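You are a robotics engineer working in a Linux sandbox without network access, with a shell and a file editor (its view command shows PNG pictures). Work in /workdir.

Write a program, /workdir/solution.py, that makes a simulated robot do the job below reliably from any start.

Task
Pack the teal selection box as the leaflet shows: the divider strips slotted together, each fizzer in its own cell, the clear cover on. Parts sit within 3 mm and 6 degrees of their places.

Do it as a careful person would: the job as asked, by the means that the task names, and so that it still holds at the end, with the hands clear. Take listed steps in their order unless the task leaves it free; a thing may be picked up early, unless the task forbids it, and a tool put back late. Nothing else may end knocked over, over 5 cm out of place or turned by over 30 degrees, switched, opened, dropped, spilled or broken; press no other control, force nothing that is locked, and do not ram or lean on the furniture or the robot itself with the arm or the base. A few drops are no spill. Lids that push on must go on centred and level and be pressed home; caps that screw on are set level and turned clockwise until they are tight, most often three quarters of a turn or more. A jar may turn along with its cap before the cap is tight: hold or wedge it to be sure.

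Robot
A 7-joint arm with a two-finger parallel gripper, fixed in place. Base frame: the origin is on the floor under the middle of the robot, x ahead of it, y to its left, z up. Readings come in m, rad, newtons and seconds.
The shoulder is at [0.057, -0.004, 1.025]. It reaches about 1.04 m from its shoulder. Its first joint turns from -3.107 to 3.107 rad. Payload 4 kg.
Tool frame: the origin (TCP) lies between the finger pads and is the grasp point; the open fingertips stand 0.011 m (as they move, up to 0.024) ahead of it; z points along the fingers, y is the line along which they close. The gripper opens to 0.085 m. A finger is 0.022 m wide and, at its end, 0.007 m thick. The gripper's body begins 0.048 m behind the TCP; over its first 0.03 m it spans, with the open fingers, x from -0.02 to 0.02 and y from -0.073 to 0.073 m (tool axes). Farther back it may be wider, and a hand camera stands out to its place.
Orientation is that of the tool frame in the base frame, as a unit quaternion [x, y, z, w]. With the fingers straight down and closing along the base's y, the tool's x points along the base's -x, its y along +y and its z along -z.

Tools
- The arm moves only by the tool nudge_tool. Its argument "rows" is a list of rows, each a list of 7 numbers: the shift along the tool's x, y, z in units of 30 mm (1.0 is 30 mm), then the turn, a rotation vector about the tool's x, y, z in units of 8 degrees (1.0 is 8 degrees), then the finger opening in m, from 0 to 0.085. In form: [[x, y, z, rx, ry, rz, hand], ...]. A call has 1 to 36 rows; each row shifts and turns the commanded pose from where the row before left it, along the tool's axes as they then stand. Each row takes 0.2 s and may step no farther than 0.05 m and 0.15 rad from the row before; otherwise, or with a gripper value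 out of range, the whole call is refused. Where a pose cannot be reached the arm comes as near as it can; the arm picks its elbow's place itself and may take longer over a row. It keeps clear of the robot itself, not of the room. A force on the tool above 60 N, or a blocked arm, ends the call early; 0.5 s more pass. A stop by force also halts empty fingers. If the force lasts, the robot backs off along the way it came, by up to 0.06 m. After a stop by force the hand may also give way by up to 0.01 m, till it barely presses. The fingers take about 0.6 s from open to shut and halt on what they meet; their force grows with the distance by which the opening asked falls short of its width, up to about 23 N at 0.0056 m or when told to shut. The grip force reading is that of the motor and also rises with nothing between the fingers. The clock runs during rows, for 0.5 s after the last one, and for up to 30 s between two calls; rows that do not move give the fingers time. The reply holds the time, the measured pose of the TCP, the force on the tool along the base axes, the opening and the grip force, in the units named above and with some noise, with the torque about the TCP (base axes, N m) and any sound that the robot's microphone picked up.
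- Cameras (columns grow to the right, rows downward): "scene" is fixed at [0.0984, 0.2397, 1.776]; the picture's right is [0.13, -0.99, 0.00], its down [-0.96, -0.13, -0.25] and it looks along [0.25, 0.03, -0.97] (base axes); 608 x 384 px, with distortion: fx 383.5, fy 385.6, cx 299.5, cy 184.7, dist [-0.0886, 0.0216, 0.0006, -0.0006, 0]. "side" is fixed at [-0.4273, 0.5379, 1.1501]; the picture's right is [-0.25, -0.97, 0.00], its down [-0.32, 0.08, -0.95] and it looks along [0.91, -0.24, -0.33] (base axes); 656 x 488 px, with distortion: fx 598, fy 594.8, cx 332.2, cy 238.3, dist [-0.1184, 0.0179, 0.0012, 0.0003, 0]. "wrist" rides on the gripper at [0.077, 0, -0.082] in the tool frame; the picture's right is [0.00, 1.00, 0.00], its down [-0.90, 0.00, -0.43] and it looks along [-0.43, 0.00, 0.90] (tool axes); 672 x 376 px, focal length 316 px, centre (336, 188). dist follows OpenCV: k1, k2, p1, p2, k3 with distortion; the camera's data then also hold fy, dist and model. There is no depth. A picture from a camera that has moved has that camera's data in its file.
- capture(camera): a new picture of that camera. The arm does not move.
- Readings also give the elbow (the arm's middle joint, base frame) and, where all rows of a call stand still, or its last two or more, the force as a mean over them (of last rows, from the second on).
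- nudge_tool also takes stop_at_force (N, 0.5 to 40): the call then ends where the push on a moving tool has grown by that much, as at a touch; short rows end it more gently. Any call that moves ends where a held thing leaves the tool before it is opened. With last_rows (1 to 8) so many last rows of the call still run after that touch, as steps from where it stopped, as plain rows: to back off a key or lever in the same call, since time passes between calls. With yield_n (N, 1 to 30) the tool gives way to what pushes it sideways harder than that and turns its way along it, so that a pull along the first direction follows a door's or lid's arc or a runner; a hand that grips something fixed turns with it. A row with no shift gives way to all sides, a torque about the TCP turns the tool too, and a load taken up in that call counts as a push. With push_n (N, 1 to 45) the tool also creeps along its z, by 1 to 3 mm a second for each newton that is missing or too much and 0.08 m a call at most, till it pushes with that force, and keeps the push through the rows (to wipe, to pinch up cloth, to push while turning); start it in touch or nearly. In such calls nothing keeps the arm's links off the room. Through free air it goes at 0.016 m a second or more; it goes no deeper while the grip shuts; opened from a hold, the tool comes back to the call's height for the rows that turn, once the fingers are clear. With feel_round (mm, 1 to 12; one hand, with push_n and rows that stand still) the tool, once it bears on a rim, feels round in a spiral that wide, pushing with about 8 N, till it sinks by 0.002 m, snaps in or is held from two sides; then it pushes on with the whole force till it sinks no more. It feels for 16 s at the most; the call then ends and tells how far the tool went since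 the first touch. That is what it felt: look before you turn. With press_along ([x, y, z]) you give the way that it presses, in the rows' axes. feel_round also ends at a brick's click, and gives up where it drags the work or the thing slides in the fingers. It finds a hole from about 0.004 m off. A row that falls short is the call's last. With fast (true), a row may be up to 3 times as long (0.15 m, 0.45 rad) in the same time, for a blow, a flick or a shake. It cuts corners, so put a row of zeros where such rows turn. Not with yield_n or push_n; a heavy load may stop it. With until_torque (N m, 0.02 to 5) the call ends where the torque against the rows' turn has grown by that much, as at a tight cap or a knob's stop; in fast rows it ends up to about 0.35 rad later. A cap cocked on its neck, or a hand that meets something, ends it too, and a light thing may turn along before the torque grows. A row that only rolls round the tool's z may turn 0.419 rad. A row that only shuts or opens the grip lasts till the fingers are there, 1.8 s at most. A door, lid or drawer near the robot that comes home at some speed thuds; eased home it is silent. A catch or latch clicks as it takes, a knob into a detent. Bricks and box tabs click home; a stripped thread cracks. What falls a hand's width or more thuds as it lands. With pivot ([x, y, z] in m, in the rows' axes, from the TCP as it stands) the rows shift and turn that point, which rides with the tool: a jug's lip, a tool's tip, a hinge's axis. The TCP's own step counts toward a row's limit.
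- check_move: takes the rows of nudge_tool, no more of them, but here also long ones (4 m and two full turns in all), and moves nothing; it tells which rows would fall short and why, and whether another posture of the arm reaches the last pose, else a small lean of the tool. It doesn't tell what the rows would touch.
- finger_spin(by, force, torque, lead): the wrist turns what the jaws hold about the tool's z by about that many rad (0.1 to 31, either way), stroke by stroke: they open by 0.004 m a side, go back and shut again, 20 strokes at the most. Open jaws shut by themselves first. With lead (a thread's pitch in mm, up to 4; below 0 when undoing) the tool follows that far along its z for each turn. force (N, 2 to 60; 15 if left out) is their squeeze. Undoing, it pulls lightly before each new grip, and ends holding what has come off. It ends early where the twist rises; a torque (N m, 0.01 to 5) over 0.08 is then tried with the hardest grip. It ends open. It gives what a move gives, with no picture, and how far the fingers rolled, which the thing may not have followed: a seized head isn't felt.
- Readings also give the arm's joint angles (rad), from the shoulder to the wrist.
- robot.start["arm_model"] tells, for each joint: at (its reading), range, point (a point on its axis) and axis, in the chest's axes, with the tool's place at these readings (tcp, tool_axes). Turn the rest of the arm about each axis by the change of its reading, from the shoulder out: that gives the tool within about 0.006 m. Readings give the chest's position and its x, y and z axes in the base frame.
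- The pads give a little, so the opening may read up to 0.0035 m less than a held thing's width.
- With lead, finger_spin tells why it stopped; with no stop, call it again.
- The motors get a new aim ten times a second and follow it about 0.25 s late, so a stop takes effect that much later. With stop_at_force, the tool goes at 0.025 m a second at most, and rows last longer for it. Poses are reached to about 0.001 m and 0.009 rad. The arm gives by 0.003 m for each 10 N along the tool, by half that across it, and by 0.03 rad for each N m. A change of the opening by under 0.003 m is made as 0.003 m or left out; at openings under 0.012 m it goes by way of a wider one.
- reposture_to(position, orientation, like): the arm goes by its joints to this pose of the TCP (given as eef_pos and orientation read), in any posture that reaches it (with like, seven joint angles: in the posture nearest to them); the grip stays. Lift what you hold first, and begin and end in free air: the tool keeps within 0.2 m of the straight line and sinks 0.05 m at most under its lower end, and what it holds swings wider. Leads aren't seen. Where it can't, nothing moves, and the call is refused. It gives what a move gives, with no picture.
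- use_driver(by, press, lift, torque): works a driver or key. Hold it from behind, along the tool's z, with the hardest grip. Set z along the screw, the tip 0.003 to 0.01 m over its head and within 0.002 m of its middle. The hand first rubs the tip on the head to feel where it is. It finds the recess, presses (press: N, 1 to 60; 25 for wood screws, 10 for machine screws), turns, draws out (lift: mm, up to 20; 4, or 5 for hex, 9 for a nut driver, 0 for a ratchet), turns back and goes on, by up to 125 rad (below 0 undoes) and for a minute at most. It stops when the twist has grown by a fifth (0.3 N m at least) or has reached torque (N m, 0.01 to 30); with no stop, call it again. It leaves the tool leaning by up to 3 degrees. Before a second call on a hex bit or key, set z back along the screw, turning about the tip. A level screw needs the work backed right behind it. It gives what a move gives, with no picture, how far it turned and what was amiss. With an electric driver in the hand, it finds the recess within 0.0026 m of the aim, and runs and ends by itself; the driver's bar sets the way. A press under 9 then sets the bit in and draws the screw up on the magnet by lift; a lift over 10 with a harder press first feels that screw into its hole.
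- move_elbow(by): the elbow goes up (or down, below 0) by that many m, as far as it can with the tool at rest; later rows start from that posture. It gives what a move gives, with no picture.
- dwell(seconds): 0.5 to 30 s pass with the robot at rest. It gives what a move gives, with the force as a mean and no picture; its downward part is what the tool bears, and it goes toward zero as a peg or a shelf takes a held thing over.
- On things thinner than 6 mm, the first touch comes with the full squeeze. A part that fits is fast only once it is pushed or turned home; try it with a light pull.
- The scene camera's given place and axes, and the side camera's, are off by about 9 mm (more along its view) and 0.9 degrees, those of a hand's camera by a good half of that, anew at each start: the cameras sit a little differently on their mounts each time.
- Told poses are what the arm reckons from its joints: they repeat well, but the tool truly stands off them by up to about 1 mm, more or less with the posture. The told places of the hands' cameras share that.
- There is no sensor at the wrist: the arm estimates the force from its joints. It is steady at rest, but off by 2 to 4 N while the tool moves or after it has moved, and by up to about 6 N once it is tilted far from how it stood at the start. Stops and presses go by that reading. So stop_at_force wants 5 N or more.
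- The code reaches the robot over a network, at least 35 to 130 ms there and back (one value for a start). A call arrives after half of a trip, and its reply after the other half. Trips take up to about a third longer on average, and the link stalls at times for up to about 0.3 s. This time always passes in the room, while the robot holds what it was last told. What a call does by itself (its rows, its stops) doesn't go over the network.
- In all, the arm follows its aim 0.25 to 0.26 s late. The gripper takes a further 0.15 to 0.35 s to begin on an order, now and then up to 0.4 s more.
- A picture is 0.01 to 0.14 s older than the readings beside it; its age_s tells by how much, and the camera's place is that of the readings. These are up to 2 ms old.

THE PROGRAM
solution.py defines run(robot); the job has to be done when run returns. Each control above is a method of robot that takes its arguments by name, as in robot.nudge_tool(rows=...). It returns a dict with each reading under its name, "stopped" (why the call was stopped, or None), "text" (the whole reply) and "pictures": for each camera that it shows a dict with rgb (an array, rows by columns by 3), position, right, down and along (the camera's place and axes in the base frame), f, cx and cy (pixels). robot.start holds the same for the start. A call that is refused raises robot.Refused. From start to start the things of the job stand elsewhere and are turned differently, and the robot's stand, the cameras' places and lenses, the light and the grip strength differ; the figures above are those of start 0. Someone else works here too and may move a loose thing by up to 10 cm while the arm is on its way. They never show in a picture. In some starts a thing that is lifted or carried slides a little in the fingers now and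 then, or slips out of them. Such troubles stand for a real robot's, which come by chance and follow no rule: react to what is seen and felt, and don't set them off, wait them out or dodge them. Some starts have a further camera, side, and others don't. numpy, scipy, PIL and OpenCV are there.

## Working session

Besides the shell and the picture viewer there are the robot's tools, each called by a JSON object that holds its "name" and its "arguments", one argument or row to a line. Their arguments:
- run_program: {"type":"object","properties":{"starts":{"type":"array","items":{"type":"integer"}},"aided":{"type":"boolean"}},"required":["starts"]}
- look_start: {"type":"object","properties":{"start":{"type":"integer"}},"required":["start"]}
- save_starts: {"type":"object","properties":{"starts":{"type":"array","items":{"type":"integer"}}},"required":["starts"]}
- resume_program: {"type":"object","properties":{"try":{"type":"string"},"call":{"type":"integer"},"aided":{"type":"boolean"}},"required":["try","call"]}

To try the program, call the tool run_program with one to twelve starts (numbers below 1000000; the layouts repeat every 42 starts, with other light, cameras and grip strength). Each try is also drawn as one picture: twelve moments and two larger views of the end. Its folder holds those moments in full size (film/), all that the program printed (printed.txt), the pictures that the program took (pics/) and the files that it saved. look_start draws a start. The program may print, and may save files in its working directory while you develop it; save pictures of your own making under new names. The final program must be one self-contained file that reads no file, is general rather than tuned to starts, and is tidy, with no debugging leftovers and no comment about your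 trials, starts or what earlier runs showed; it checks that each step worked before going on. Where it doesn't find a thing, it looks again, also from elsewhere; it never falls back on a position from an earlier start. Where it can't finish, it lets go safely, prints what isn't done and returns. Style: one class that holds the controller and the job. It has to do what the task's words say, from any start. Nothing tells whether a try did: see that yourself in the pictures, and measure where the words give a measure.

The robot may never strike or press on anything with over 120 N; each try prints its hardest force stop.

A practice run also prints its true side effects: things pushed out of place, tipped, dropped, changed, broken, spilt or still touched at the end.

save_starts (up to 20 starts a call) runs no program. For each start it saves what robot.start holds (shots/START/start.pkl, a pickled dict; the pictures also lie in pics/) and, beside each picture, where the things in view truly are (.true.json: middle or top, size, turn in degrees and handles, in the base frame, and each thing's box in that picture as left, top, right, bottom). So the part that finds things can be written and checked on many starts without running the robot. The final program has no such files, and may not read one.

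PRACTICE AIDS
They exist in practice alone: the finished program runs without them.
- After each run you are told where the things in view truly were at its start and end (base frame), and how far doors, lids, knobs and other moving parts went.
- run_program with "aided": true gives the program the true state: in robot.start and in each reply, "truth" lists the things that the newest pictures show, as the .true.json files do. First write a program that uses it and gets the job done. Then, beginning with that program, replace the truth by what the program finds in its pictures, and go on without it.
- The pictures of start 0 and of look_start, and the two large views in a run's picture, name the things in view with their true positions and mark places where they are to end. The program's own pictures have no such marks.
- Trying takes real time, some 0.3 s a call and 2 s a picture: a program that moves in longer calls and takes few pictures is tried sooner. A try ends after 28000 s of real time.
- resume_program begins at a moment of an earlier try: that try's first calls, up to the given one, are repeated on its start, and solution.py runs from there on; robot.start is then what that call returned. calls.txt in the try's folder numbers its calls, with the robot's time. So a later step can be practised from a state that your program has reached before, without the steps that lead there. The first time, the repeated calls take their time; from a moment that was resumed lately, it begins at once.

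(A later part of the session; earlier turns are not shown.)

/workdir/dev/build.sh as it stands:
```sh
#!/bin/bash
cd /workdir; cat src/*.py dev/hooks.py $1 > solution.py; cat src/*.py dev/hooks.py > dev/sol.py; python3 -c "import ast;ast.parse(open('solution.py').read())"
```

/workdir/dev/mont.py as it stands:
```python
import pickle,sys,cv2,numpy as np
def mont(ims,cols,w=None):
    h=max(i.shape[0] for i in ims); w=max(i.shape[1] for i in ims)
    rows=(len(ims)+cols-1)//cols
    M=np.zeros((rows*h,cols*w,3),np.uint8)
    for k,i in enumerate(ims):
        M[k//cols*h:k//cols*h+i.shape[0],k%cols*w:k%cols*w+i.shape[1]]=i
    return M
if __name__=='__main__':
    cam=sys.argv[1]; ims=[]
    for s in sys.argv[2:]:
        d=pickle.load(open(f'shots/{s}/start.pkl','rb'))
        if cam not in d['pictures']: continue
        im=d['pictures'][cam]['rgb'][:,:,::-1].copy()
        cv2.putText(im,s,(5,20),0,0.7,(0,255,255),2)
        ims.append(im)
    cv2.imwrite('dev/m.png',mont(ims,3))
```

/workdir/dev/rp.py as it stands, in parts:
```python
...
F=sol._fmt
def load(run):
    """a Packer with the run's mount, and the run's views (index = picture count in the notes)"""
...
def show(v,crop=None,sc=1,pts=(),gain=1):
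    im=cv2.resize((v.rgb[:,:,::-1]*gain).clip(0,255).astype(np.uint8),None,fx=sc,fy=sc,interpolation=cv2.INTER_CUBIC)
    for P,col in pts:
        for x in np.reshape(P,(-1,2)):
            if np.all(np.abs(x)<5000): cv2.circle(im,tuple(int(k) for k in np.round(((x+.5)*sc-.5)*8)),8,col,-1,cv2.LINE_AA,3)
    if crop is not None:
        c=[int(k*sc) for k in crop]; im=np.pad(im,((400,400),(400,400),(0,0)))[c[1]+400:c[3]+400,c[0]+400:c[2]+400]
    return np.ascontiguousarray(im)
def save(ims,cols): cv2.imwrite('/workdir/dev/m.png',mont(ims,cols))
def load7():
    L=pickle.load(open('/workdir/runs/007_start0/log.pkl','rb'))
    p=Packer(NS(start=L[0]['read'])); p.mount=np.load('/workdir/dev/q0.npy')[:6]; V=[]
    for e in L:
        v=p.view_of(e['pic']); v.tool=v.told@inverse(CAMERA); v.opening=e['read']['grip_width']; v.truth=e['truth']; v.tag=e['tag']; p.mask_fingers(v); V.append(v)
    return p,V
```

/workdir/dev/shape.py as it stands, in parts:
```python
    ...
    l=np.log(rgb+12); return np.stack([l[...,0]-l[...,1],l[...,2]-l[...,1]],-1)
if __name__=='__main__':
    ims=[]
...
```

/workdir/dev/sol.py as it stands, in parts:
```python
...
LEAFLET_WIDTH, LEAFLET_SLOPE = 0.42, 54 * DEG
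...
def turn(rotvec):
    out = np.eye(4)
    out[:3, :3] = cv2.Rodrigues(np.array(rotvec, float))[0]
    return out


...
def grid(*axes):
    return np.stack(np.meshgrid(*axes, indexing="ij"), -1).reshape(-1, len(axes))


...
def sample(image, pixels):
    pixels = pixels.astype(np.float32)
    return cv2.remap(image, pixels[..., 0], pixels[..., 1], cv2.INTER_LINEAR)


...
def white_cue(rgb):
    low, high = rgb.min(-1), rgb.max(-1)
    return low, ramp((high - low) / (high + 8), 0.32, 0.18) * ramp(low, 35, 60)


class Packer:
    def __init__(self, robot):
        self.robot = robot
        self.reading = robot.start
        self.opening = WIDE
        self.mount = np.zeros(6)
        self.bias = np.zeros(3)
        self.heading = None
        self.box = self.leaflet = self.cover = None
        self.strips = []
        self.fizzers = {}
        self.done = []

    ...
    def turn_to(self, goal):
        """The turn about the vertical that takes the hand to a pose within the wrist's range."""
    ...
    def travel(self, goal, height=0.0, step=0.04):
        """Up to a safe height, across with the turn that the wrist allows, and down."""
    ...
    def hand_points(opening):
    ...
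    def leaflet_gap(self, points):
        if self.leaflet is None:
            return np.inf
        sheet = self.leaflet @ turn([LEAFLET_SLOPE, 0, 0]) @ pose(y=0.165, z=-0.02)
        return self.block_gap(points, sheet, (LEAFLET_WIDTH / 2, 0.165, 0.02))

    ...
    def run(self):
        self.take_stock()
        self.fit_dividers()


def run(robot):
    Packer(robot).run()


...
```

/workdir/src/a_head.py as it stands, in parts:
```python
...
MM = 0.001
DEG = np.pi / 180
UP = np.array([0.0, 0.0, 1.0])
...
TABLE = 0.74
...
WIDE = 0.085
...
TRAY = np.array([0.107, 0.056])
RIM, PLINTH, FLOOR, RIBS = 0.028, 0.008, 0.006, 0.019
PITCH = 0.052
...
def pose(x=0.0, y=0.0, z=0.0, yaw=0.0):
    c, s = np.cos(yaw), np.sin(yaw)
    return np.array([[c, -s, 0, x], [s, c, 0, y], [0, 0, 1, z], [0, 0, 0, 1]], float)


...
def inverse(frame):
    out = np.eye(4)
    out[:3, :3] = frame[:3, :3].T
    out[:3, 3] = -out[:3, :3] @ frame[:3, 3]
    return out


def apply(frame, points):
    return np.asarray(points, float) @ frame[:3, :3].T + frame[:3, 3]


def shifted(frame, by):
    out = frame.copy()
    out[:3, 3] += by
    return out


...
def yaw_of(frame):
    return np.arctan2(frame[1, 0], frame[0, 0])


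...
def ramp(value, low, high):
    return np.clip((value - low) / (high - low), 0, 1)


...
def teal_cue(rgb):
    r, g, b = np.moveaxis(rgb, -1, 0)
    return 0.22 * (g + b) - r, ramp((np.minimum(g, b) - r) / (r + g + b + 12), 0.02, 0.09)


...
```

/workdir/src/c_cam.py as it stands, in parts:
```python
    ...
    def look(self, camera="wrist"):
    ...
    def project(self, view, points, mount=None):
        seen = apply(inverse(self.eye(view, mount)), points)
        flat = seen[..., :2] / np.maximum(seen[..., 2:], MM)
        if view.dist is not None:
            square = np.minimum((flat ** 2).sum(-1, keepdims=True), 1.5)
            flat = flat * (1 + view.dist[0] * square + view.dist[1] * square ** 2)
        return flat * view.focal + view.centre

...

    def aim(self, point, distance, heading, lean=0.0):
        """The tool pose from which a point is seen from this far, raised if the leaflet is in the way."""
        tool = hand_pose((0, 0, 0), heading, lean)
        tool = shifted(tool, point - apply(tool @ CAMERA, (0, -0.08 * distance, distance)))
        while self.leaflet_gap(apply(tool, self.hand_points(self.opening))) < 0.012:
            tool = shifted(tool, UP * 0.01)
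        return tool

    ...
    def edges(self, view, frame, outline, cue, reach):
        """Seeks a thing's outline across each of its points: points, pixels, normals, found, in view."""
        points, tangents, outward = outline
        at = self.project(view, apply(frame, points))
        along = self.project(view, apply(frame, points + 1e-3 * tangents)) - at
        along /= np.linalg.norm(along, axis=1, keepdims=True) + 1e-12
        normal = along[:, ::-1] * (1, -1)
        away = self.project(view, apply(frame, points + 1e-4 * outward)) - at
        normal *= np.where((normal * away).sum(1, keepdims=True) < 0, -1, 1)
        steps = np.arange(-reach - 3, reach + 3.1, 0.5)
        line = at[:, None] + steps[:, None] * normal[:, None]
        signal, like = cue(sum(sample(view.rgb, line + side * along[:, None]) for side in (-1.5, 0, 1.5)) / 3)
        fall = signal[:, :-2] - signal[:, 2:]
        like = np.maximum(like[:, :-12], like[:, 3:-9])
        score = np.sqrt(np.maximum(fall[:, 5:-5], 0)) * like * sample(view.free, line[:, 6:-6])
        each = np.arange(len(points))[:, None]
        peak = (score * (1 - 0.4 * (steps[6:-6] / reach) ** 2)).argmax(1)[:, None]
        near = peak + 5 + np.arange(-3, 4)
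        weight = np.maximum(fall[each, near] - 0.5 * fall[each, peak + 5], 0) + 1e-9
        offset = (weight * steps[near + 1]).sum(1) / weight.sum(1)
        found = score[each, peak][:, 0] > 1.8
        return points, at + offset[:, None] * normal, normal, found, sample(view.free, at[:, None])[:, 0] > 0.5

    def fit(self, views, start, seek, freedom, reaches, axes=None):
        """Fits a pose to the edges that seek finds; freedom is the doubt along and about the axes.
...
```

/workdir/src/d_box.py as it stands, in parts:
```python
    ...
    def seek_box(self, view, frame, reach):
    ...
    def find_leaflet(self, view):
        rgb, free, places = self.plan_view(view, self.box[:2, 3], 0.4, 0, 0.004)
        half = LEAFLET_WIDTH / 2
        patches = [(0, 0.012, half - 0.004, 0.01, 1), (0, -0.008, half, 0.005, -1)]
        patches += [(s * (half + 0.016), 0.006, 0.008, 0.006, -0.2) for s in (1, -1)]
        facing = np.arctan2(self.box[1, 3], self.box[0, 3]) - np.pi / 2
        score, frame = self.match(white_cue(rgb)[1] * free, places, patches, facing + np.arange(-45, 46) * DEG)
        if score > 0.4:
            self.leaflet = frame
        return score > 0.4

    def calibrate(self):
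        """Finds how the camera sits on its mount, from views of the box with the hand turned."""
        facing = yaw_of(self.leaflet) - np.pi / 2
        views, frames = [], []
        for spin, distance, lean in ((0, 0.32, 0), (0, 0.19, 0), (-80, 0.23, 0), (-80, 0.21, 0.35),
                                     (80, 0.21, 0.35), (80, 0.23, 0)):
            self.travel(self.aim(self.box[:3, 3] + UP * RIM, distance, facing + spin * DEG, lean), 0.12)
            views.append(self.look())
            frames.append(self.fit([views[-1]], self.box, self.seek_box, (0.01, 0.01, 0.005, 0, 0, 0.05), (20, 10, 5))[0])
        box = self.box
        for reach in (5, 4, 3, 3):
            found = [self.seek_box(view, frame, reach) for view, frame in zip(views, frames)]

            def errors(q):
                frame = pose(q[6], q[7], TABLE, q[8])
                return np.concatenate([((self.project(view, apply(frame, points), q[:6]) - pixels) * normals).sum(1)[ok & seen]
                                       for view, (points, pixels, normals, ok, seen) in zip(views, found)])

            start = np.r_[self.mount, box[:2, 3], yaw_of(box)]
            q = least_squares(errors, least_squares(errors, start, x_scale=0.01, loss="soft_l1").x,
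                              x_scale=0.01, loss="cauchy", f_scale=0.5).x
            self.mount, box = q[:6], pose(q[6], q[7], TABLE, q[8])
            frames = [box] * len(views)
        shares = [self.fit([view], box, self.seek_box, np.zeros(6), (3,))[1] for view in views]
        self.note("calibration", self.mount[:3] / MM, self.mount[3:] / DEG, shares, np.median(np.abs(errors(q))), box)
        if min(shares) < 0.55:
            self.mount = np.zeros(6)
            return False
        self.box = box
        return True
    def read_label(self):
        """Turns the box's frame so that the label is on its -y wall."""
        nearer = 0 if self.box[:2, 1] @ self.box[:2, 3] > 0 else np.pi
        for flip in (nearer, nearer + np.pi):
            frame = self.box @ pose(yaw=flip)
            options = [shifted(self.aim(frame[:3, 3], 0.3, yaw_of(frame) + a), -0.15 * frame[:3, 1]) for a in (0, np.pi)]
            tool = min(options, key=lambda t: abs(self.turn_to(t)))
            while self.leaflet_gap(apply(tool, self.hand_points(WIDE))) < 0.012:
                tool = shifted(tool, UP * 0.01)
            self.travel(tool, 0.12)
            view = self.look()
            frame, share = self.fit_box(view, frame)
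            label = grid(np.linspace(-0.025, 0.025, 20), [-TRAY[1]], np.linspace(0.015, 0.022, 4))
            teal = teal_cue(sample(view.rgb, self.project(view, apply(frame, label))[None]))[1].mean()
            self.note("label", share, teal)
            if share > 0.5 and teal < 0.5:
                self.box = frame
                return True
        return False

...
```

```bash
cd /workdir; python3 - <<'E'
import re
s=open('src/a_head.py').read()
s=s.replace("return 0.22 * (g + b) - r,","return (g + b) / 2 - r,")
s=s.replace("RIM, PLINTH, FLOOR, RIBS = 0.028, 0.008, 0.006, 0.019","RIM, PLINTH, FLOOR, RIBS = 0.028, 0.008, 0.004, 0.019")
open('src/a_head.py','w').write(s)
s=open('src/d_box.py').read()
a=s.index("        for spin, distance, lean in ((0, 0.32"); b=s.index("            views.append(self.look())")
s=s[:a]+'''        for spin, distance, lean, aside in ((0, 0.3, 0.2, 0.14), (0, 0.3, 0.2, -0.14), (0, 0.18, 0, 0),
                                            (-85, 0.28, 0.2, 0.14), (-85, 0.28, 0.2, -0.14),
                                            (85, 0.21, 0.35, 0), (85, 0.23, 0, 0)):
            self.travel(self.aim(self.box[:3, 3] + UP * RIM, distance, facing + spin * DEG, lean, aside), 0.12)
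'''+s[b:]
s=s.replace('''            q = least_squares(errors, least_squares(errors, start, x_scale=0.01, loss="soft_l1").x,
                              x_scale=0.01, loss="cauchy", f_scale=0.5).x
''','''            q = least_squares(errors, start, x_scale=0.01, loss="soft_l1", f_scale=0.4).x
''')
s=s.replace('''            options = [shifted(self.aim(frame[:3, 3], 0.3, yaw_of(frame) + a), -0.15 * frame[:3, 1]) for a in (0, np.pi)]
            tool = min(options, key=lambda t: abs(self.turn_to(t)))
            while self.leaflet_gap(apply(tool, self.hand_points(WIDE))) < 0.012:
                tool = shifted(tool, UP * 0.01)
            self.travel(tool, 0.12)
''','''            options = [self.aim(frame[:3, 3], 0.3, yaw_of(frame) + a, 0, -0.15 * np.cos(a)) for a in (0, np.pi)]
            self.travel(min(options, key=lambda tool: abs(self.turn_to(tool))), 0.12)
''')
open('src/d_box.py','w').write(s)
s=open('src/c_cam.py').read()
s=s.replace("def aim(self, point, distance, heading, lean=0.0):","def aim(self, point, distance, heading, lean=0.0, aside=0.0):")
s=s.replace("(0, -0.08 * distance, distance)))","(-aside, -0.08 * distance, distance)))")
open('src/c_cam.py','w').write(s)
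E
dev/build.sh; cat >> dev/rp.py <<'E'
def tags(run):
    d='/workdir/runs/'+run.replace('_','_start'); out={}
    for l in open(d+'/notes.txt'):
        w=l.split()
        if len(w)>2 and w[1]=='TAG': out.setdefault(w[2],[]).append(int(w[0].split('/')[1]))
    return out
def recal(p,views,box):
    p.mount=np.zeros(6)
    frames=[p.fit([v],box,p.seek_box,(0.01,0.01,0.005,0,0,0.05),(20,10,5))[0] for v in views]
    for reach in (5,4,3,3):
        found=[p.seek_box(v,f,reach) for v,f in zip(views,frames)]
        def errors(q):
            frame=pose(q[6],q[7],TABLE,q[8])
            return np.concatenate([((p.project(v,apply(frame,pt),q[:6])-px)*n).sum(1)[ok&seen] for v,(pt,px,n,ok,seen) in zip(views,found)])
        q=least_squares(errors,np.r_[p.mount,box[:2,3],yaw_of(box)],x_scale=0.01,loss="soft_l1",f_scale=0.5).x
        p.mount,box=q[:6],pose(q[6],q[7],TABLE,q[8]); frames=[box]*len(views)
    p.box=box
def things(v):
    t=v.truth or []
    return {x['name'].replace(' fizzer',''):x for x in (t['things'] if isinstance(t,dict) else t)}
def data(run):
    import os
    p,V=load(run); G=tags(run); d='/workdir/runs/'+run.replace('_','_start')
    l=[l for l in open(d+'/notes.txt') if ' stock ' in l][0].replace('<',' ').replace('>',' ').replace('|',' ').split()
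    x=[float(k) for k in l[2:]]; p.leaflet=pose(x[6]*MM,x[7]*MM,TABLE,x[11]*DEG); p.box=pose(x[0]*MM,x[1]*MM,TABLE,x[5]*DEG)
    if run.startswith('011'):
        if os.path.exists(d+'/cal.pkl'): p.mount,p.box=pickle.load(open(d+'/cal.pkl','rb'))
        else: recal(p,V[3:G['survey'][0]],p.box); pickle.dump((p.mount,p.box),open(d+'/cal.pkl','wb'))
    return p,V,G
RUNS=['011_%d'%s for s in (8,9,22,25,10,4)]
E
cat > dev/t5.py <<'E'
from rp import *
ims=[]
for r in RUNS:
    p,V,G=data(r); ims.append(show(V[G['survey'][0]]))
save(ims,2)
E
cd dev; python3 t5.py
```

```text
(no output)
```

View /workdir/dev/m.png

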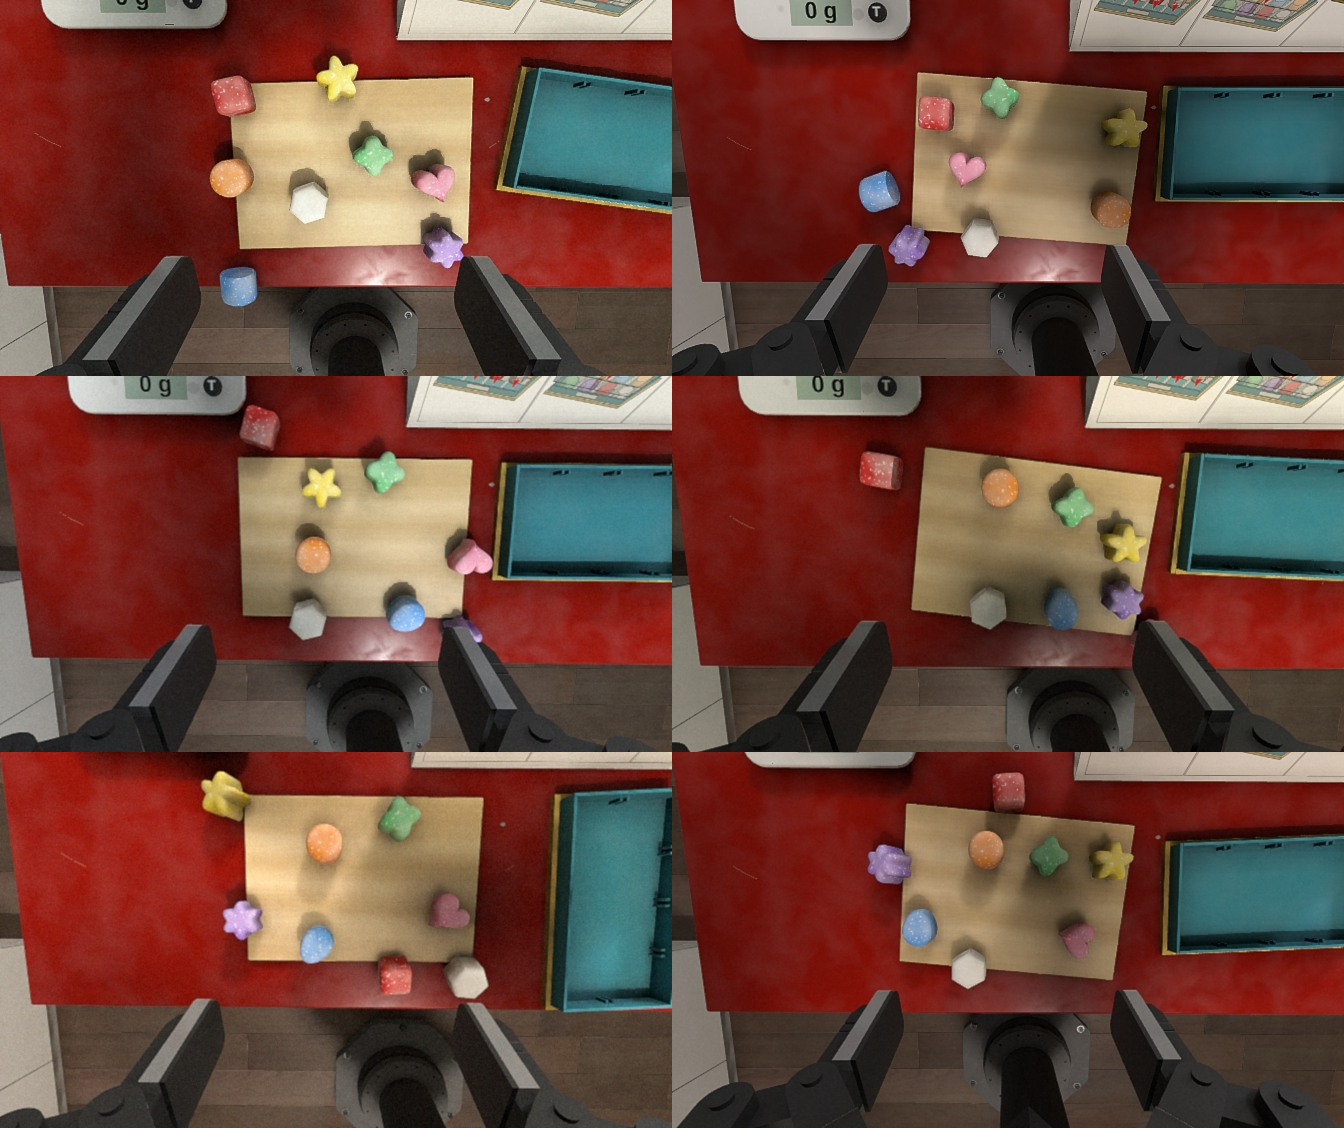

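```bash
cd /workdir; python3 -c "import matplotlib; print(matplotlib.__version__)"; cat > dev/t5.py <<'E'
from rp import *
N=("heart","star","egg","round","clover","flower","square","hexagon")
COL=dict(heart=(200,120,255),star=(0,255,255),egg=(255,150,50),round=(0,140,255),clover=(0,200,0),flower=(200,0,160),square=(0,0,255),hexagon=(255,255,255))
def chroma(rgb):
    l=np.log(rgb+10); return np.stack([l[...,0]-l[...,1],l[...,2]-l[...,1]],-1)
img=np.full((900,1400,3),40,np.uint8); 
def put(c,col,r=1):
    for x in np.reshape(c,(-1,2)): cv2.circle(img,(int(400+x[0]*450),int(400-x[1]*400)),r,col,-1)
rng=np.random.default_rng(0)
for r in RUNS:
    p,V,G=data(r); v=V[1+1]
    sheet=p.leaflet@turn([LEAFLET_SLOPE,0,0])
    W=[]
    for v in V[2:5]:
        pts=apply(sheet,grid(np.linspace(-.2,.2,40),np.linspace(.003,.1,20),[0]))
        px=p.project(v,pts)[None]; rgb=sample(v.rgb,px)[0]; ok=(sample(v.free,px)[0]>.5)&(rgb.max(1)<250)&(white_cue(rgb)[1]>.5)
        W.append(np.median(chroma(rgb[ok]),0))
    print(r,np.array(W).ravel()); w=W[0]
    v=V[G['survey'][0]]; b=cv2.GaussianBlur(v.rgb,(0,0),1.2)
    put(chroma(b[rng.integers(60,260,1500),rng.integers(30,640,1500)])-w,(110,110,110))
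    for n in N:
        C=[]
        for i in G.get(n,[])+G['survey']:
            v=V[i]; t=things(v).get(n)
            if t is None: continue
            b=cv2.GaussianBlur(v.rgb,(0,0),1.2)
            px=p.project(v,np.array(t['centre'])+rng.uniform(-.008,.008,(40,3)))[None]
            c=chroma(sample(b,px)[0][sample(v.free,px)[0]>.5])-w
            put(c,COL[n]); C.append(c)
        C=np.vstack(C); print('  ',n,np.median(C,0),C.std(0))
cv2.line(img,(400,0),(400,900),(90,90,90));cv2.line(img,(0,400),(1400,400),(90,90,90))
cv2.imwrite('m.png',img)
E
cd dev; python3 t5.py
```

```text
011_8 [ 0.008 -0.064  0.028 -0.087    nan    nan]
   heart [0.338 0.124] [0.055 0.017]
   star [ 0.073 -0.558] [0.026 0.124]
   egg [-0.206  0.231] [0.075 0.043]
   round [ 0.302 -0.329] [0.034 0.054]
   clover [-0.314 -0.261] [0.051 0.04 ]
   flower [0.131 0.341] [0.026 0.042]
   square [ 0.601 -0.003] [0.113 0.01 ]
   hexagon [-0.007 -0.015] [0.006 0.017]
011_9 [ 0.052 -0.067  0.051 -0.07     nan    nan]
   heart [0.332 0.161] [0.043 0.025]
   star [ 0.06  -0.544] [0.011 0.074]
   egg [-0.247  0.27 ] [0.061 0.033]
   round [ 0.311 -0.313] [0.037 0.102]
   clover [-0.343 -0.222] [0.049 0.035]
   flower [0.11  0.374] [0.016 0.03 ]
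   square [0.552 0.023] [0.08  0.005]
   hexagon [-0.024  0.014] [0.006 0.005]
011_22 [ 0.006 -0.051  0.009 -0.054    nan    nan]
   heart [0.354 0.141] [0.056 0.041]
   star [ 0.066 -0.538] [0.009 0.061]
   egg [-0.274  0.283] [0.055 0.034]
   round [ 0.313 -0.305] [0.037 0.078]
   clover [-0.313 -0.214] [0.039 0.031]
   flower [0.106 0.378] [0.037 0.068]
   square [0.555 0.029] [0.261 0.011]
   hexagon [-0.021  0.017] [0.009 0.007]
011_25 [ 0.033 -0.106  0.035 -0.106    nan    nan]
   heart [0.35  0.155] [0.045 0.017]
   star [ 0.062 -0.548] [0.013 0.086]
   egg [-0.27   0.264] [0.032 0.021]
   round [ 0.317 -0.325] [0.042 0.106]
   clover [-0.334 -0.238] [0.039 0.032]
   flower [0.102 0.345] [0.019 0.038]
   square [0.499 0.016] [0.285 0.015]
   hexagon [-0.027 -0.   ] [0.007 0.007]
011_10 [ 0.073 -0.107  0.101 -0.1      nan    nan]
   heart [0.344 0.149] [0.051 0.024]
   star [ 0.055 -0.496] [0.022 0.081]
   egg [-0.278  0.276] [0.041 0.023]
   round [ 0.287 -0.317] [0.028 0.059]
   clover [-0.357 -0.247] [0.054 0.038]
   flower [0.1  0.35] [0.016 0.034]
   square [0.5   0.013] [0.103 0.011]
   hexagon [-0.026  0.015] [0.009 0.005]
011_4 [ 0.078 -0.093  0.083 -0.094    nan    nan]
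   heart [0.346 0.165] [0.053 0.022]
   star [ 0.05  -0.527] [0.013 0.075]
   egg [-0.269  0.284] [0.034 0.024]
   round [ 0.286 -0.286] [0.036 0.07 ]
   clover [-0.364 -0.227] [0.036 0.027]
   flower [0.097 0.375] [0.017 0.039]
   square [0.566 0.037] [0.104 0.009]
   hexagon [-0.037  0.033] [0.006 0.005]Traceback (most recent call last):
  File "<string>", line 1, in <module>
    import matplotlib; print(matplotlib.__version__)
    ^^^^^^^^^^^^^^^^^
ModuleNotFoundError: No module named 'matplotlib'
numpy/_core/fromnumeric.py:3860: RuntimeWarning: Mean of empty slice.
  return _methods._mean(a, axis=axis, dtype=dtype,
numpy/_core/_methods.py:136: RuntimeWarning: invalid value encountered in divide
  ret = um.true_divide(
```

View /workdir/dev/m.png

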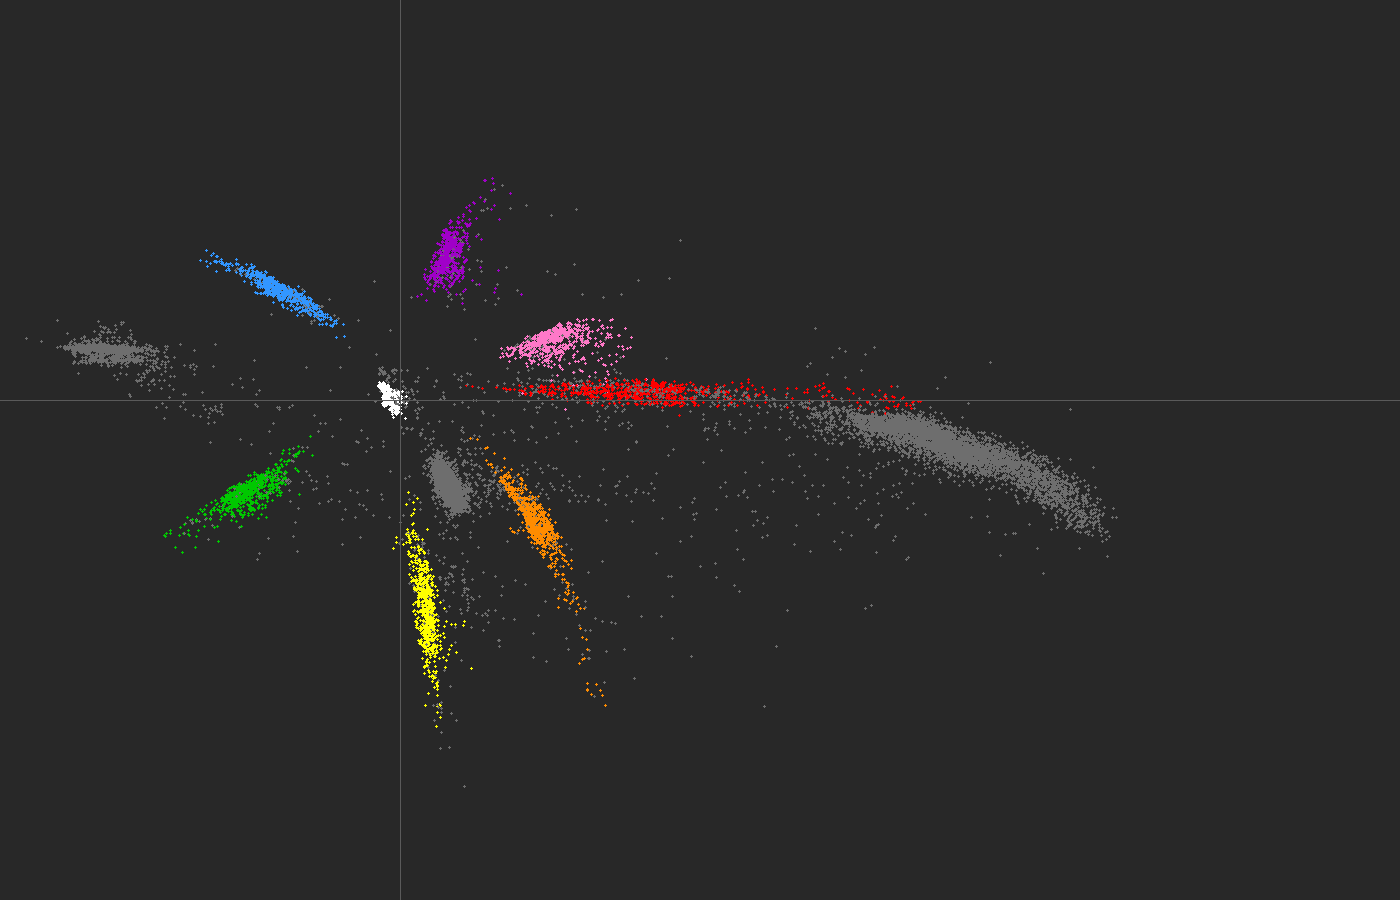

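```bash
cd /workdir; python3 - <<'E'
s=open('src/c_cam.py').read()
s=s.replace('''        fall = signal[:, :-2] - signal[:, 2:]
''','''        fall = signal[:, :-2] - signal[:, 2:]
        if fall.ndim == 3:
            fall = np.linalg.norm(fall, axis=2)
''')
open('src/c_cam.py','w').write(s)
s=open('src/a_head.py').read()
s=s.replace('''class Packer:''','''def chroma(rgb):
    logs = np.log(np.maximum(rgb, 0) + 10)
    return logs[..., ::2] - logs[..., 1:2]


class Packer:''')
s=s.replace("        self.heading = None\n","        self.white = np.zeros(2)\n")
open('src/a_head.py','w').write(s)
s=open('src/d_box.py').read()
s=s.replace('''            self.leaflet = frame
        return score > 0.4''','''            self.leaflet = frame
            sheet = grid(np.linspace(-half, half, 60), np.linspace(0.003, 0.1, 20), [0])
            pixels = self.project(view, apply(frame @ turn([LEAFLET_SLOPE, 0, 0]), sheet))[None]
            paper = sample(view.rgb, pixels)
            self.white = np.median(chroma(paper[white_cue(paper)[1] * sample(view.free, pixels) > 0.5]), axis=0)
        return score > 0.4''')
open('src/d_box.py','w').write(s)
E
dev/build.sh; cat > dev/fz.py <<'E'
from rp import *
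N=("heart","star","egg","round","clover","flower","square","hexagon")
COLOUR=dict(heart=(.35,.15),star=(.06,-.54),egg=(-.27,.27),round=(.3,-.31),clover=(-.34,-.235),flower=(.105,.36),square=(.55,.02),hexagon=(-.02,.01))
def mkcue(p,n):
    c=np.array(COLOUR[n])
    def cue(rgb):
        x=chroma(rgb)-p.white
        k=np.clip(x@c/(c@c),0.7,1.6 if n=='square' else 2.2)
        off=np.linalg.norm(x-k[...,None]*c,axis=-1)/(0.6+0.4*k)
        like=ramp(off,0.13,0.05)*ramp(rgb.max(-1),*( (45,70) if n=='hexagon' else (15,30)))
        return np.concatenate([x*120,np.log(rgb.sum(-1,keepdims=True)+30)*45],-1),like
    return cue
def mesh(outline,rings):
    P=np.array([np.c_[outline*s,np.full(len(outline),z)] for z,s in rings])
    return np.vstack([P.reshape(-1,3),P[:-1].reshape(-1,3)]),np.vstack([np.roll(P,1,1).reshape(-1,3),P[1:].reshape(-1,3)])
ANG=np.arange(72)*5*DEG+.01; RAYS=np.c_[np.cos(ANG),np.sin(ANG)]
def sil(p,v,frame,m,idx=False):
    a,b=m; c=p.project(v,frame[:3,3]); pa=p.project(v,apply(frame,a))-c; pb=p.project(v,apply(frame,b))-c
    across=RAYS[:,::-1]*(1,-1); ca,cb=across@pa.T,across@pb.T
    t=ca/(ca-cb+1e-12)
    rad=np.where((t>=0)&(t<=1),(RAYS@pa.T)*(1-t)+(RAYS@pb.T)*t,-1)
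    k=rad.argmax(1); t=t[np.arange(len(k)),k][:,None]
    if idx: return k,t
    pts=a[k]*(1-t)+b[k]*t
    return pts,(b-a)[k],pts
t=np.arange(60)*6*DEG
def polar(r): return np.c_[-np.sin(t),np.cos(t)]*r[:,None]
def harm(n): return lambda q: polar(sum(k*np.cos(n*i*t) for i,k in enumerate(q)))*MM
SH=dict(
 heart=(lambda q:np.c_[q[0]*16*np.sin(t)**3,q[1]*(13*np.cos(t)-5*np.cos(2*t)-2*np.cos(3*t)-np.cos(4*t))+q[2]]*MM,[1.156,1.156,2.9]),
 star=(harm(5),[15.5,4.3,0,0]),egg=(lambda q:np.c_[q[0]*np.sin(t)*(1-q[2]*np.cos(t)),q[1]*np.cos(t)]*MM,[15.3,19,.15]),
 round=(harm(1),[17.5]),clover=(harm(4),[16.3,2.7,0,0]),flower=(harm(6),[16.3,2.2,0,0]),
 square=(lambda q:polar(q[0]/(np.abs(np.cos(t))**q[1]+np.abs(np.sin(t))**q[1])**(1/q[1]))*MM,[15.5,5]),
 hexagon=(lambda q:polar(q[0]/np.cos(t%(60*DEG)-30*DEG))*MM,[16.9]))
def rings(r): return [(-.016,1),(.016-r[0]*MM,1),(.016-r[0]*MM*.3,1-r[1]*.3),(.016,1-r[1])]
def setwhite(p,V):
    l=p.leaflet; p.find_leaflet(V[2]); p.leaflet=l
if __name__=='__main__':
    D=[]
    for r in RUNS:
        p,V,G=data(r); setwhite(p,V); D.append((p,{n:[V[i] for i in G[n]] for n in N}))
    p,V=load7(); p.white=np.array([0.0,-0.03]); D.append((p,{n:[v for v in V[28:36] if n in things(v)] for n in N}))
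    ims=[]
    for n in N:
        f,q=SH[n]; q=np.r_[q,4,.2]; items=[]
        for p,W in D:
            tr=[things(v).get(n) for v in W[n]]
            if None in tr or tr[0]['tilt']>0 or tr[0]['centre']!=tr[-1]['centre']: continue
            items.append([p,W[n],pose(*tr[0]['centre'][:2],TABLE+(.0235 if tr[0]['centre'][2]>.76 else .016),tr[0]['yaw']*DEG),mkcue(p,n),tr[0]])
        for it in range(5):
            m=mesh(f(q[:-2]),rings(q[-2:])); obs=[]
            for I in items:
                p,W,fr,cue,tr=I
                seek=lambda v,fr,reach:p.edges(v,fr,sil(p,v,fr,m),cue,reach)
                I[2],sh=p.fit(W,fr,seek,(.003,.003,0.001,0,0,.1),(6,4,3) if it==0 else (3,)); I[4]['sh']=sh
                for v in W:
                    pts,px,nr,ok,seen=seek(v,I[2],4); obs.append((p,v,I[2],sil(p,v,I[2],m,True),px,nr,ok&seen))
            def err(q):
                a,b=mesh(f(q[:-2]),rings(q[-2:]))
                return np.concatenate([((p.project(v,apply(fr,a[k]*(1-tt)+b[k]*tt))-px)*nr).sum(1)[ok] for p,v,fr,(k,tt),px,nr,ok in obs])
            q=least_squares(err,q,loss='cauchy',f_scale=.5).x
        o=f(q[:-2])
        print(n,q,'size',np.ptp(o,axis=0)/MM,'mid',(o.max(0)+o.min(0))/2/MM,'med %.2f'%np.median(np.abs(err(q))))
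        for p,W,fr,cue,tr in items: print('    %.2f'%tr['sh'],F(inverse(pose(*tr['centre'],tr['yaw']*DEG))@fr))
        for p,v,fr,(k,tt),px,nr,ok in (obs[:4]+obs[-8:-4]):
            x=p.project(v,fr[:3,3]).astype(int); ims.append(show(v,(x[0]-56,x[1]-56,x[0]+56,x[1]+56),1.5,[(p.project(v,apply(fr,m[0][k]*(1-tt)+m[1][k]*tt)),(255,255,0))])[:166,:166])
    save(ims,8)
E
cd dev; time python3 fz.py
```

```text
Traceback (most recent call last):
  File "/workdir/dev/fz.py", line 41, in <module>
    p,V,G=data(r); setwhite(p,V); D.append((p,{n:[V[i] for i in G[n]] for n in N}))
                   ~~~~~~~~^^^^^
  File "/workdir/dev/fz.py", line 37, in setwhite
    l=p.leaflet; p.find_leaflet(V[2]); p.leaflet=l
                 ~~~~~~~~~~~~~~^^^^^^
  File "/workdir/dev/sol.py", line 468, in find_leaflet
    self.white = np.median(chroma(paper[white_cue(paper)[1] * sample(view.free, pixels) > 0.5]), axis=0)
                           ^^^^^^
NameError: name 'chroma' is not defined

real	0m1.707s
user	0m1.688s
sys	0m0.160s
```

View /workdir/dev/m.png

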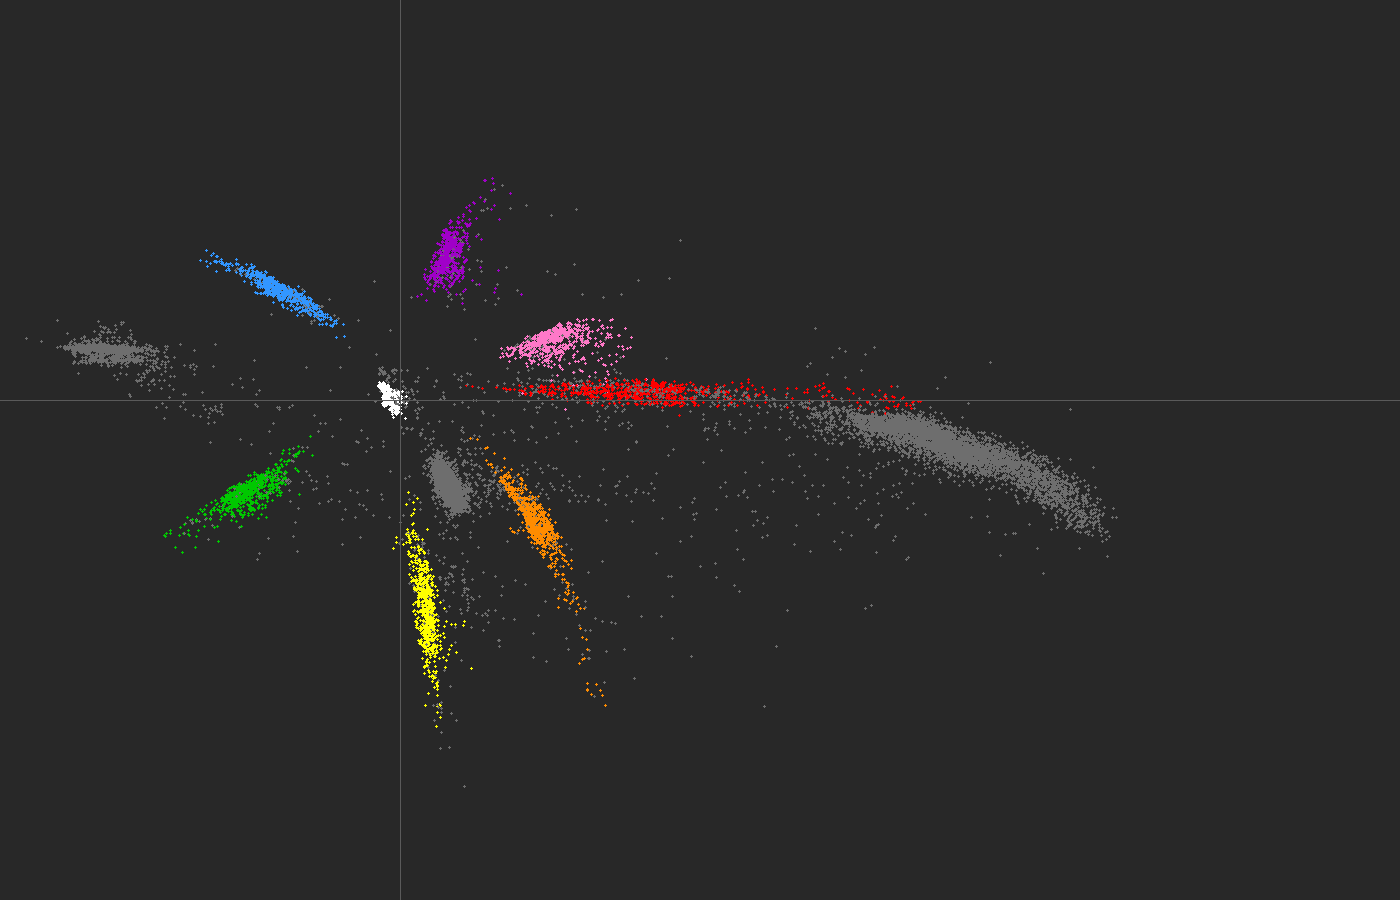

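```bash
cd /workdir; cat >> src/a_head.py <<'E'


def chroma(rgb):
    logs = np.log(np.maximum(rgb, 0) + 10)
    return logs[..., ::2] - logs[..., 1:2]
E
sed -i 's/        self.heading = None/        self.white = np.zeros(2)/' src/b_arm.py; head -12 src/b_arm.py; dev/build.sh; cd dev; time python3 fz.py
```

```text
class Packer:
    def __init__(self, robot):
        self.robot = robot
        self.reading = robot.start
        self.opening = WIDE
        self.mount = np.zeros(6)
        self.bias = np.zeros(3)
        self.white = np.zeros(2)
        self.box = self.leaflet = self.cover = None
        self.strips = []
heart [1.131 1.138 2.816 4.019 0.173] size [36.188 32.894] mid [ 0.    -0.088] med 0.29
    0.66 <0.7 0.4 -1.3 | 0.00 0.00 0.11>
    0.82 <0.2 1.3 -0.3 | 0.00 0.00 -0.41>
    0.84 <-0.5 0.6 -0.2 | 0.00 -0.00 -0.28>
    0.93 <-0.2 1.0 -1.4 | -0.00 -0.00 0.09>
    0.92 <0.5 1.3 -1.2 | 0.00 -0.00 -0.14>
    0.49 <-0.8 -0.2 -1.6 | 0.00 0.00 -0.29>
star [15.8    4.149  0.163 -0.112  6.298  0.267] size [38.098 36.866] mid [-0.     1.567] med 0.53
    0.83 <0.2 -0.7 0.9 | -0.00 0.00 -0.39>
    0.91 <0.9 -1.4 0.3 | -0.00 0.00 -0.13>
    0.85 <0.3 -1.2 0.1 | 0.00 0.00 0.14>
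    0.88 <1.3 -0.9 -0.3 | 0.00 -0.00 -0.27>
    0.89 <1.2 -1.4 0.6 | 0.00 0.00 -0.00>
    0.59 <0.7 -1.2 0.5 | -0.00 -0.00 1.16>
egg [15.005 18.811  0.157  4.328  0.176] size [30.337 37.622] mid [-0.  0.] med 0.40
    0.83 <-0.7 -0.1 0.5 | 0.00 0.00 2.34>
    0.90 <0.7 0.7 -0.9 | 0.00 -0.00 0.86>
    0.93 <-0.3 -0.1 -0.8 | 0.00 0.00 4.86>
    0.91 <0.5 0.3 -0.7 | -0.00 -0.00 0.19>
round [17.381  5.149  0.252] size [34.761 34.761] mid [0. 0.] med 0.46
    0.76 <0.6 0.2 -0.1 | 0.00 0.00 3.49>
    0.96 <1.0 -0.3 -0.1 | 0.00 -0.00 0.15>
    0.89 <-0.2 0.5 -0.1 | -0.00 0.00 -2.41>
    0.95 <0.4 -0.6 -0.3 | -0.00 -0.00 4.28>
    0.90 <0.3 0.2 -0.6 | 0.00 -0.00 -1.99>
    0.94 <0.4 -0.2 -0.7 | 0.00 -0.00 -2.15>
    0.79 <-0.9 -1.3 0.0 | -0.00 -0.00 -16.51>
clover [15.488  2.948  0.023  0.007  2.863  0.103] size [36.929 36.929] mid [0. 0.] med 0.32
    0.47 <0.2 0.3 -2.6 | 0.00 0.00 0.20>
    0.80 <0.4 -2.0 -1.6 | 0.00 0.00 0.58>
    0.62 <0.6 -0.6 -2.6 | 0.00 -0.00 -0.66>
    0.74 <1.2 0.3 -2.5 | 0.00 0.00 0.21>
    0.69 <-0.6 0.2 -2.7 | -0.00 0.00 0.55>
    0.76 <0.9 0.2 -3.0 | -0.00 0.00 -0.09>
    0.54 <-0.2 0.2 -2.6 | -0.00 -0.00 -0.67>
flower [15.751  2.545  0.078  0.073  4.499  0.168] size [32.542 36.892] mid [-0.  0.] med 0.47
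    0.63 <-0.2 -0.6 -0.5 | -0.00 -0.00 0.08>
    0.80 <1.3 1.0 -1.0 | 0.00 -0.00 0.25>
    0.80 <0.3 0.2 -0.4 | 0.00 0.00 -0.31>
    0.69 <1.2 1.2 -0.7 | 0.00 -0.00 -0.39>
square [15.479  5.722  4.655  0.253] size [30.957 30.957] mid [0. 0.] med 0.26
    0.81 <-0.1 0.7 -0.2 | 0.00 0.00 0.45>
    0.81 <0.5 0.2 -0.7 | -0.00 -0.00 -0.42>
    0.95 <-0.0 0.4 -0.3 | -0.00 -0.00 -0.17>
hexagon [17.082  5.045  0.213] size [34.164 39.45 ] mid [0. 0.] med 0.28
    0.59 <0.6 0.3 -1.4 | 0.00 -0.00 0.16>
    0.88 <1.0 0.3 -0.9 | 0.00 -0.00 0.53>
    0.82 <0.5 0.3 -0.3 | -0.00 0.00 -0.27>
    0.80 <-0.1 0.1 -1.2 | -0.00 0.00 -0.40>
    0.90 <0.1 1.3 -0.3 | -0.00 -0.00 0.02>
    0.61 <1.3 -0.1 -0.1 | 0.00 0.00 -0.33>
real	0m11.115s
user	0m10.623s
sys	0m0.642s
```

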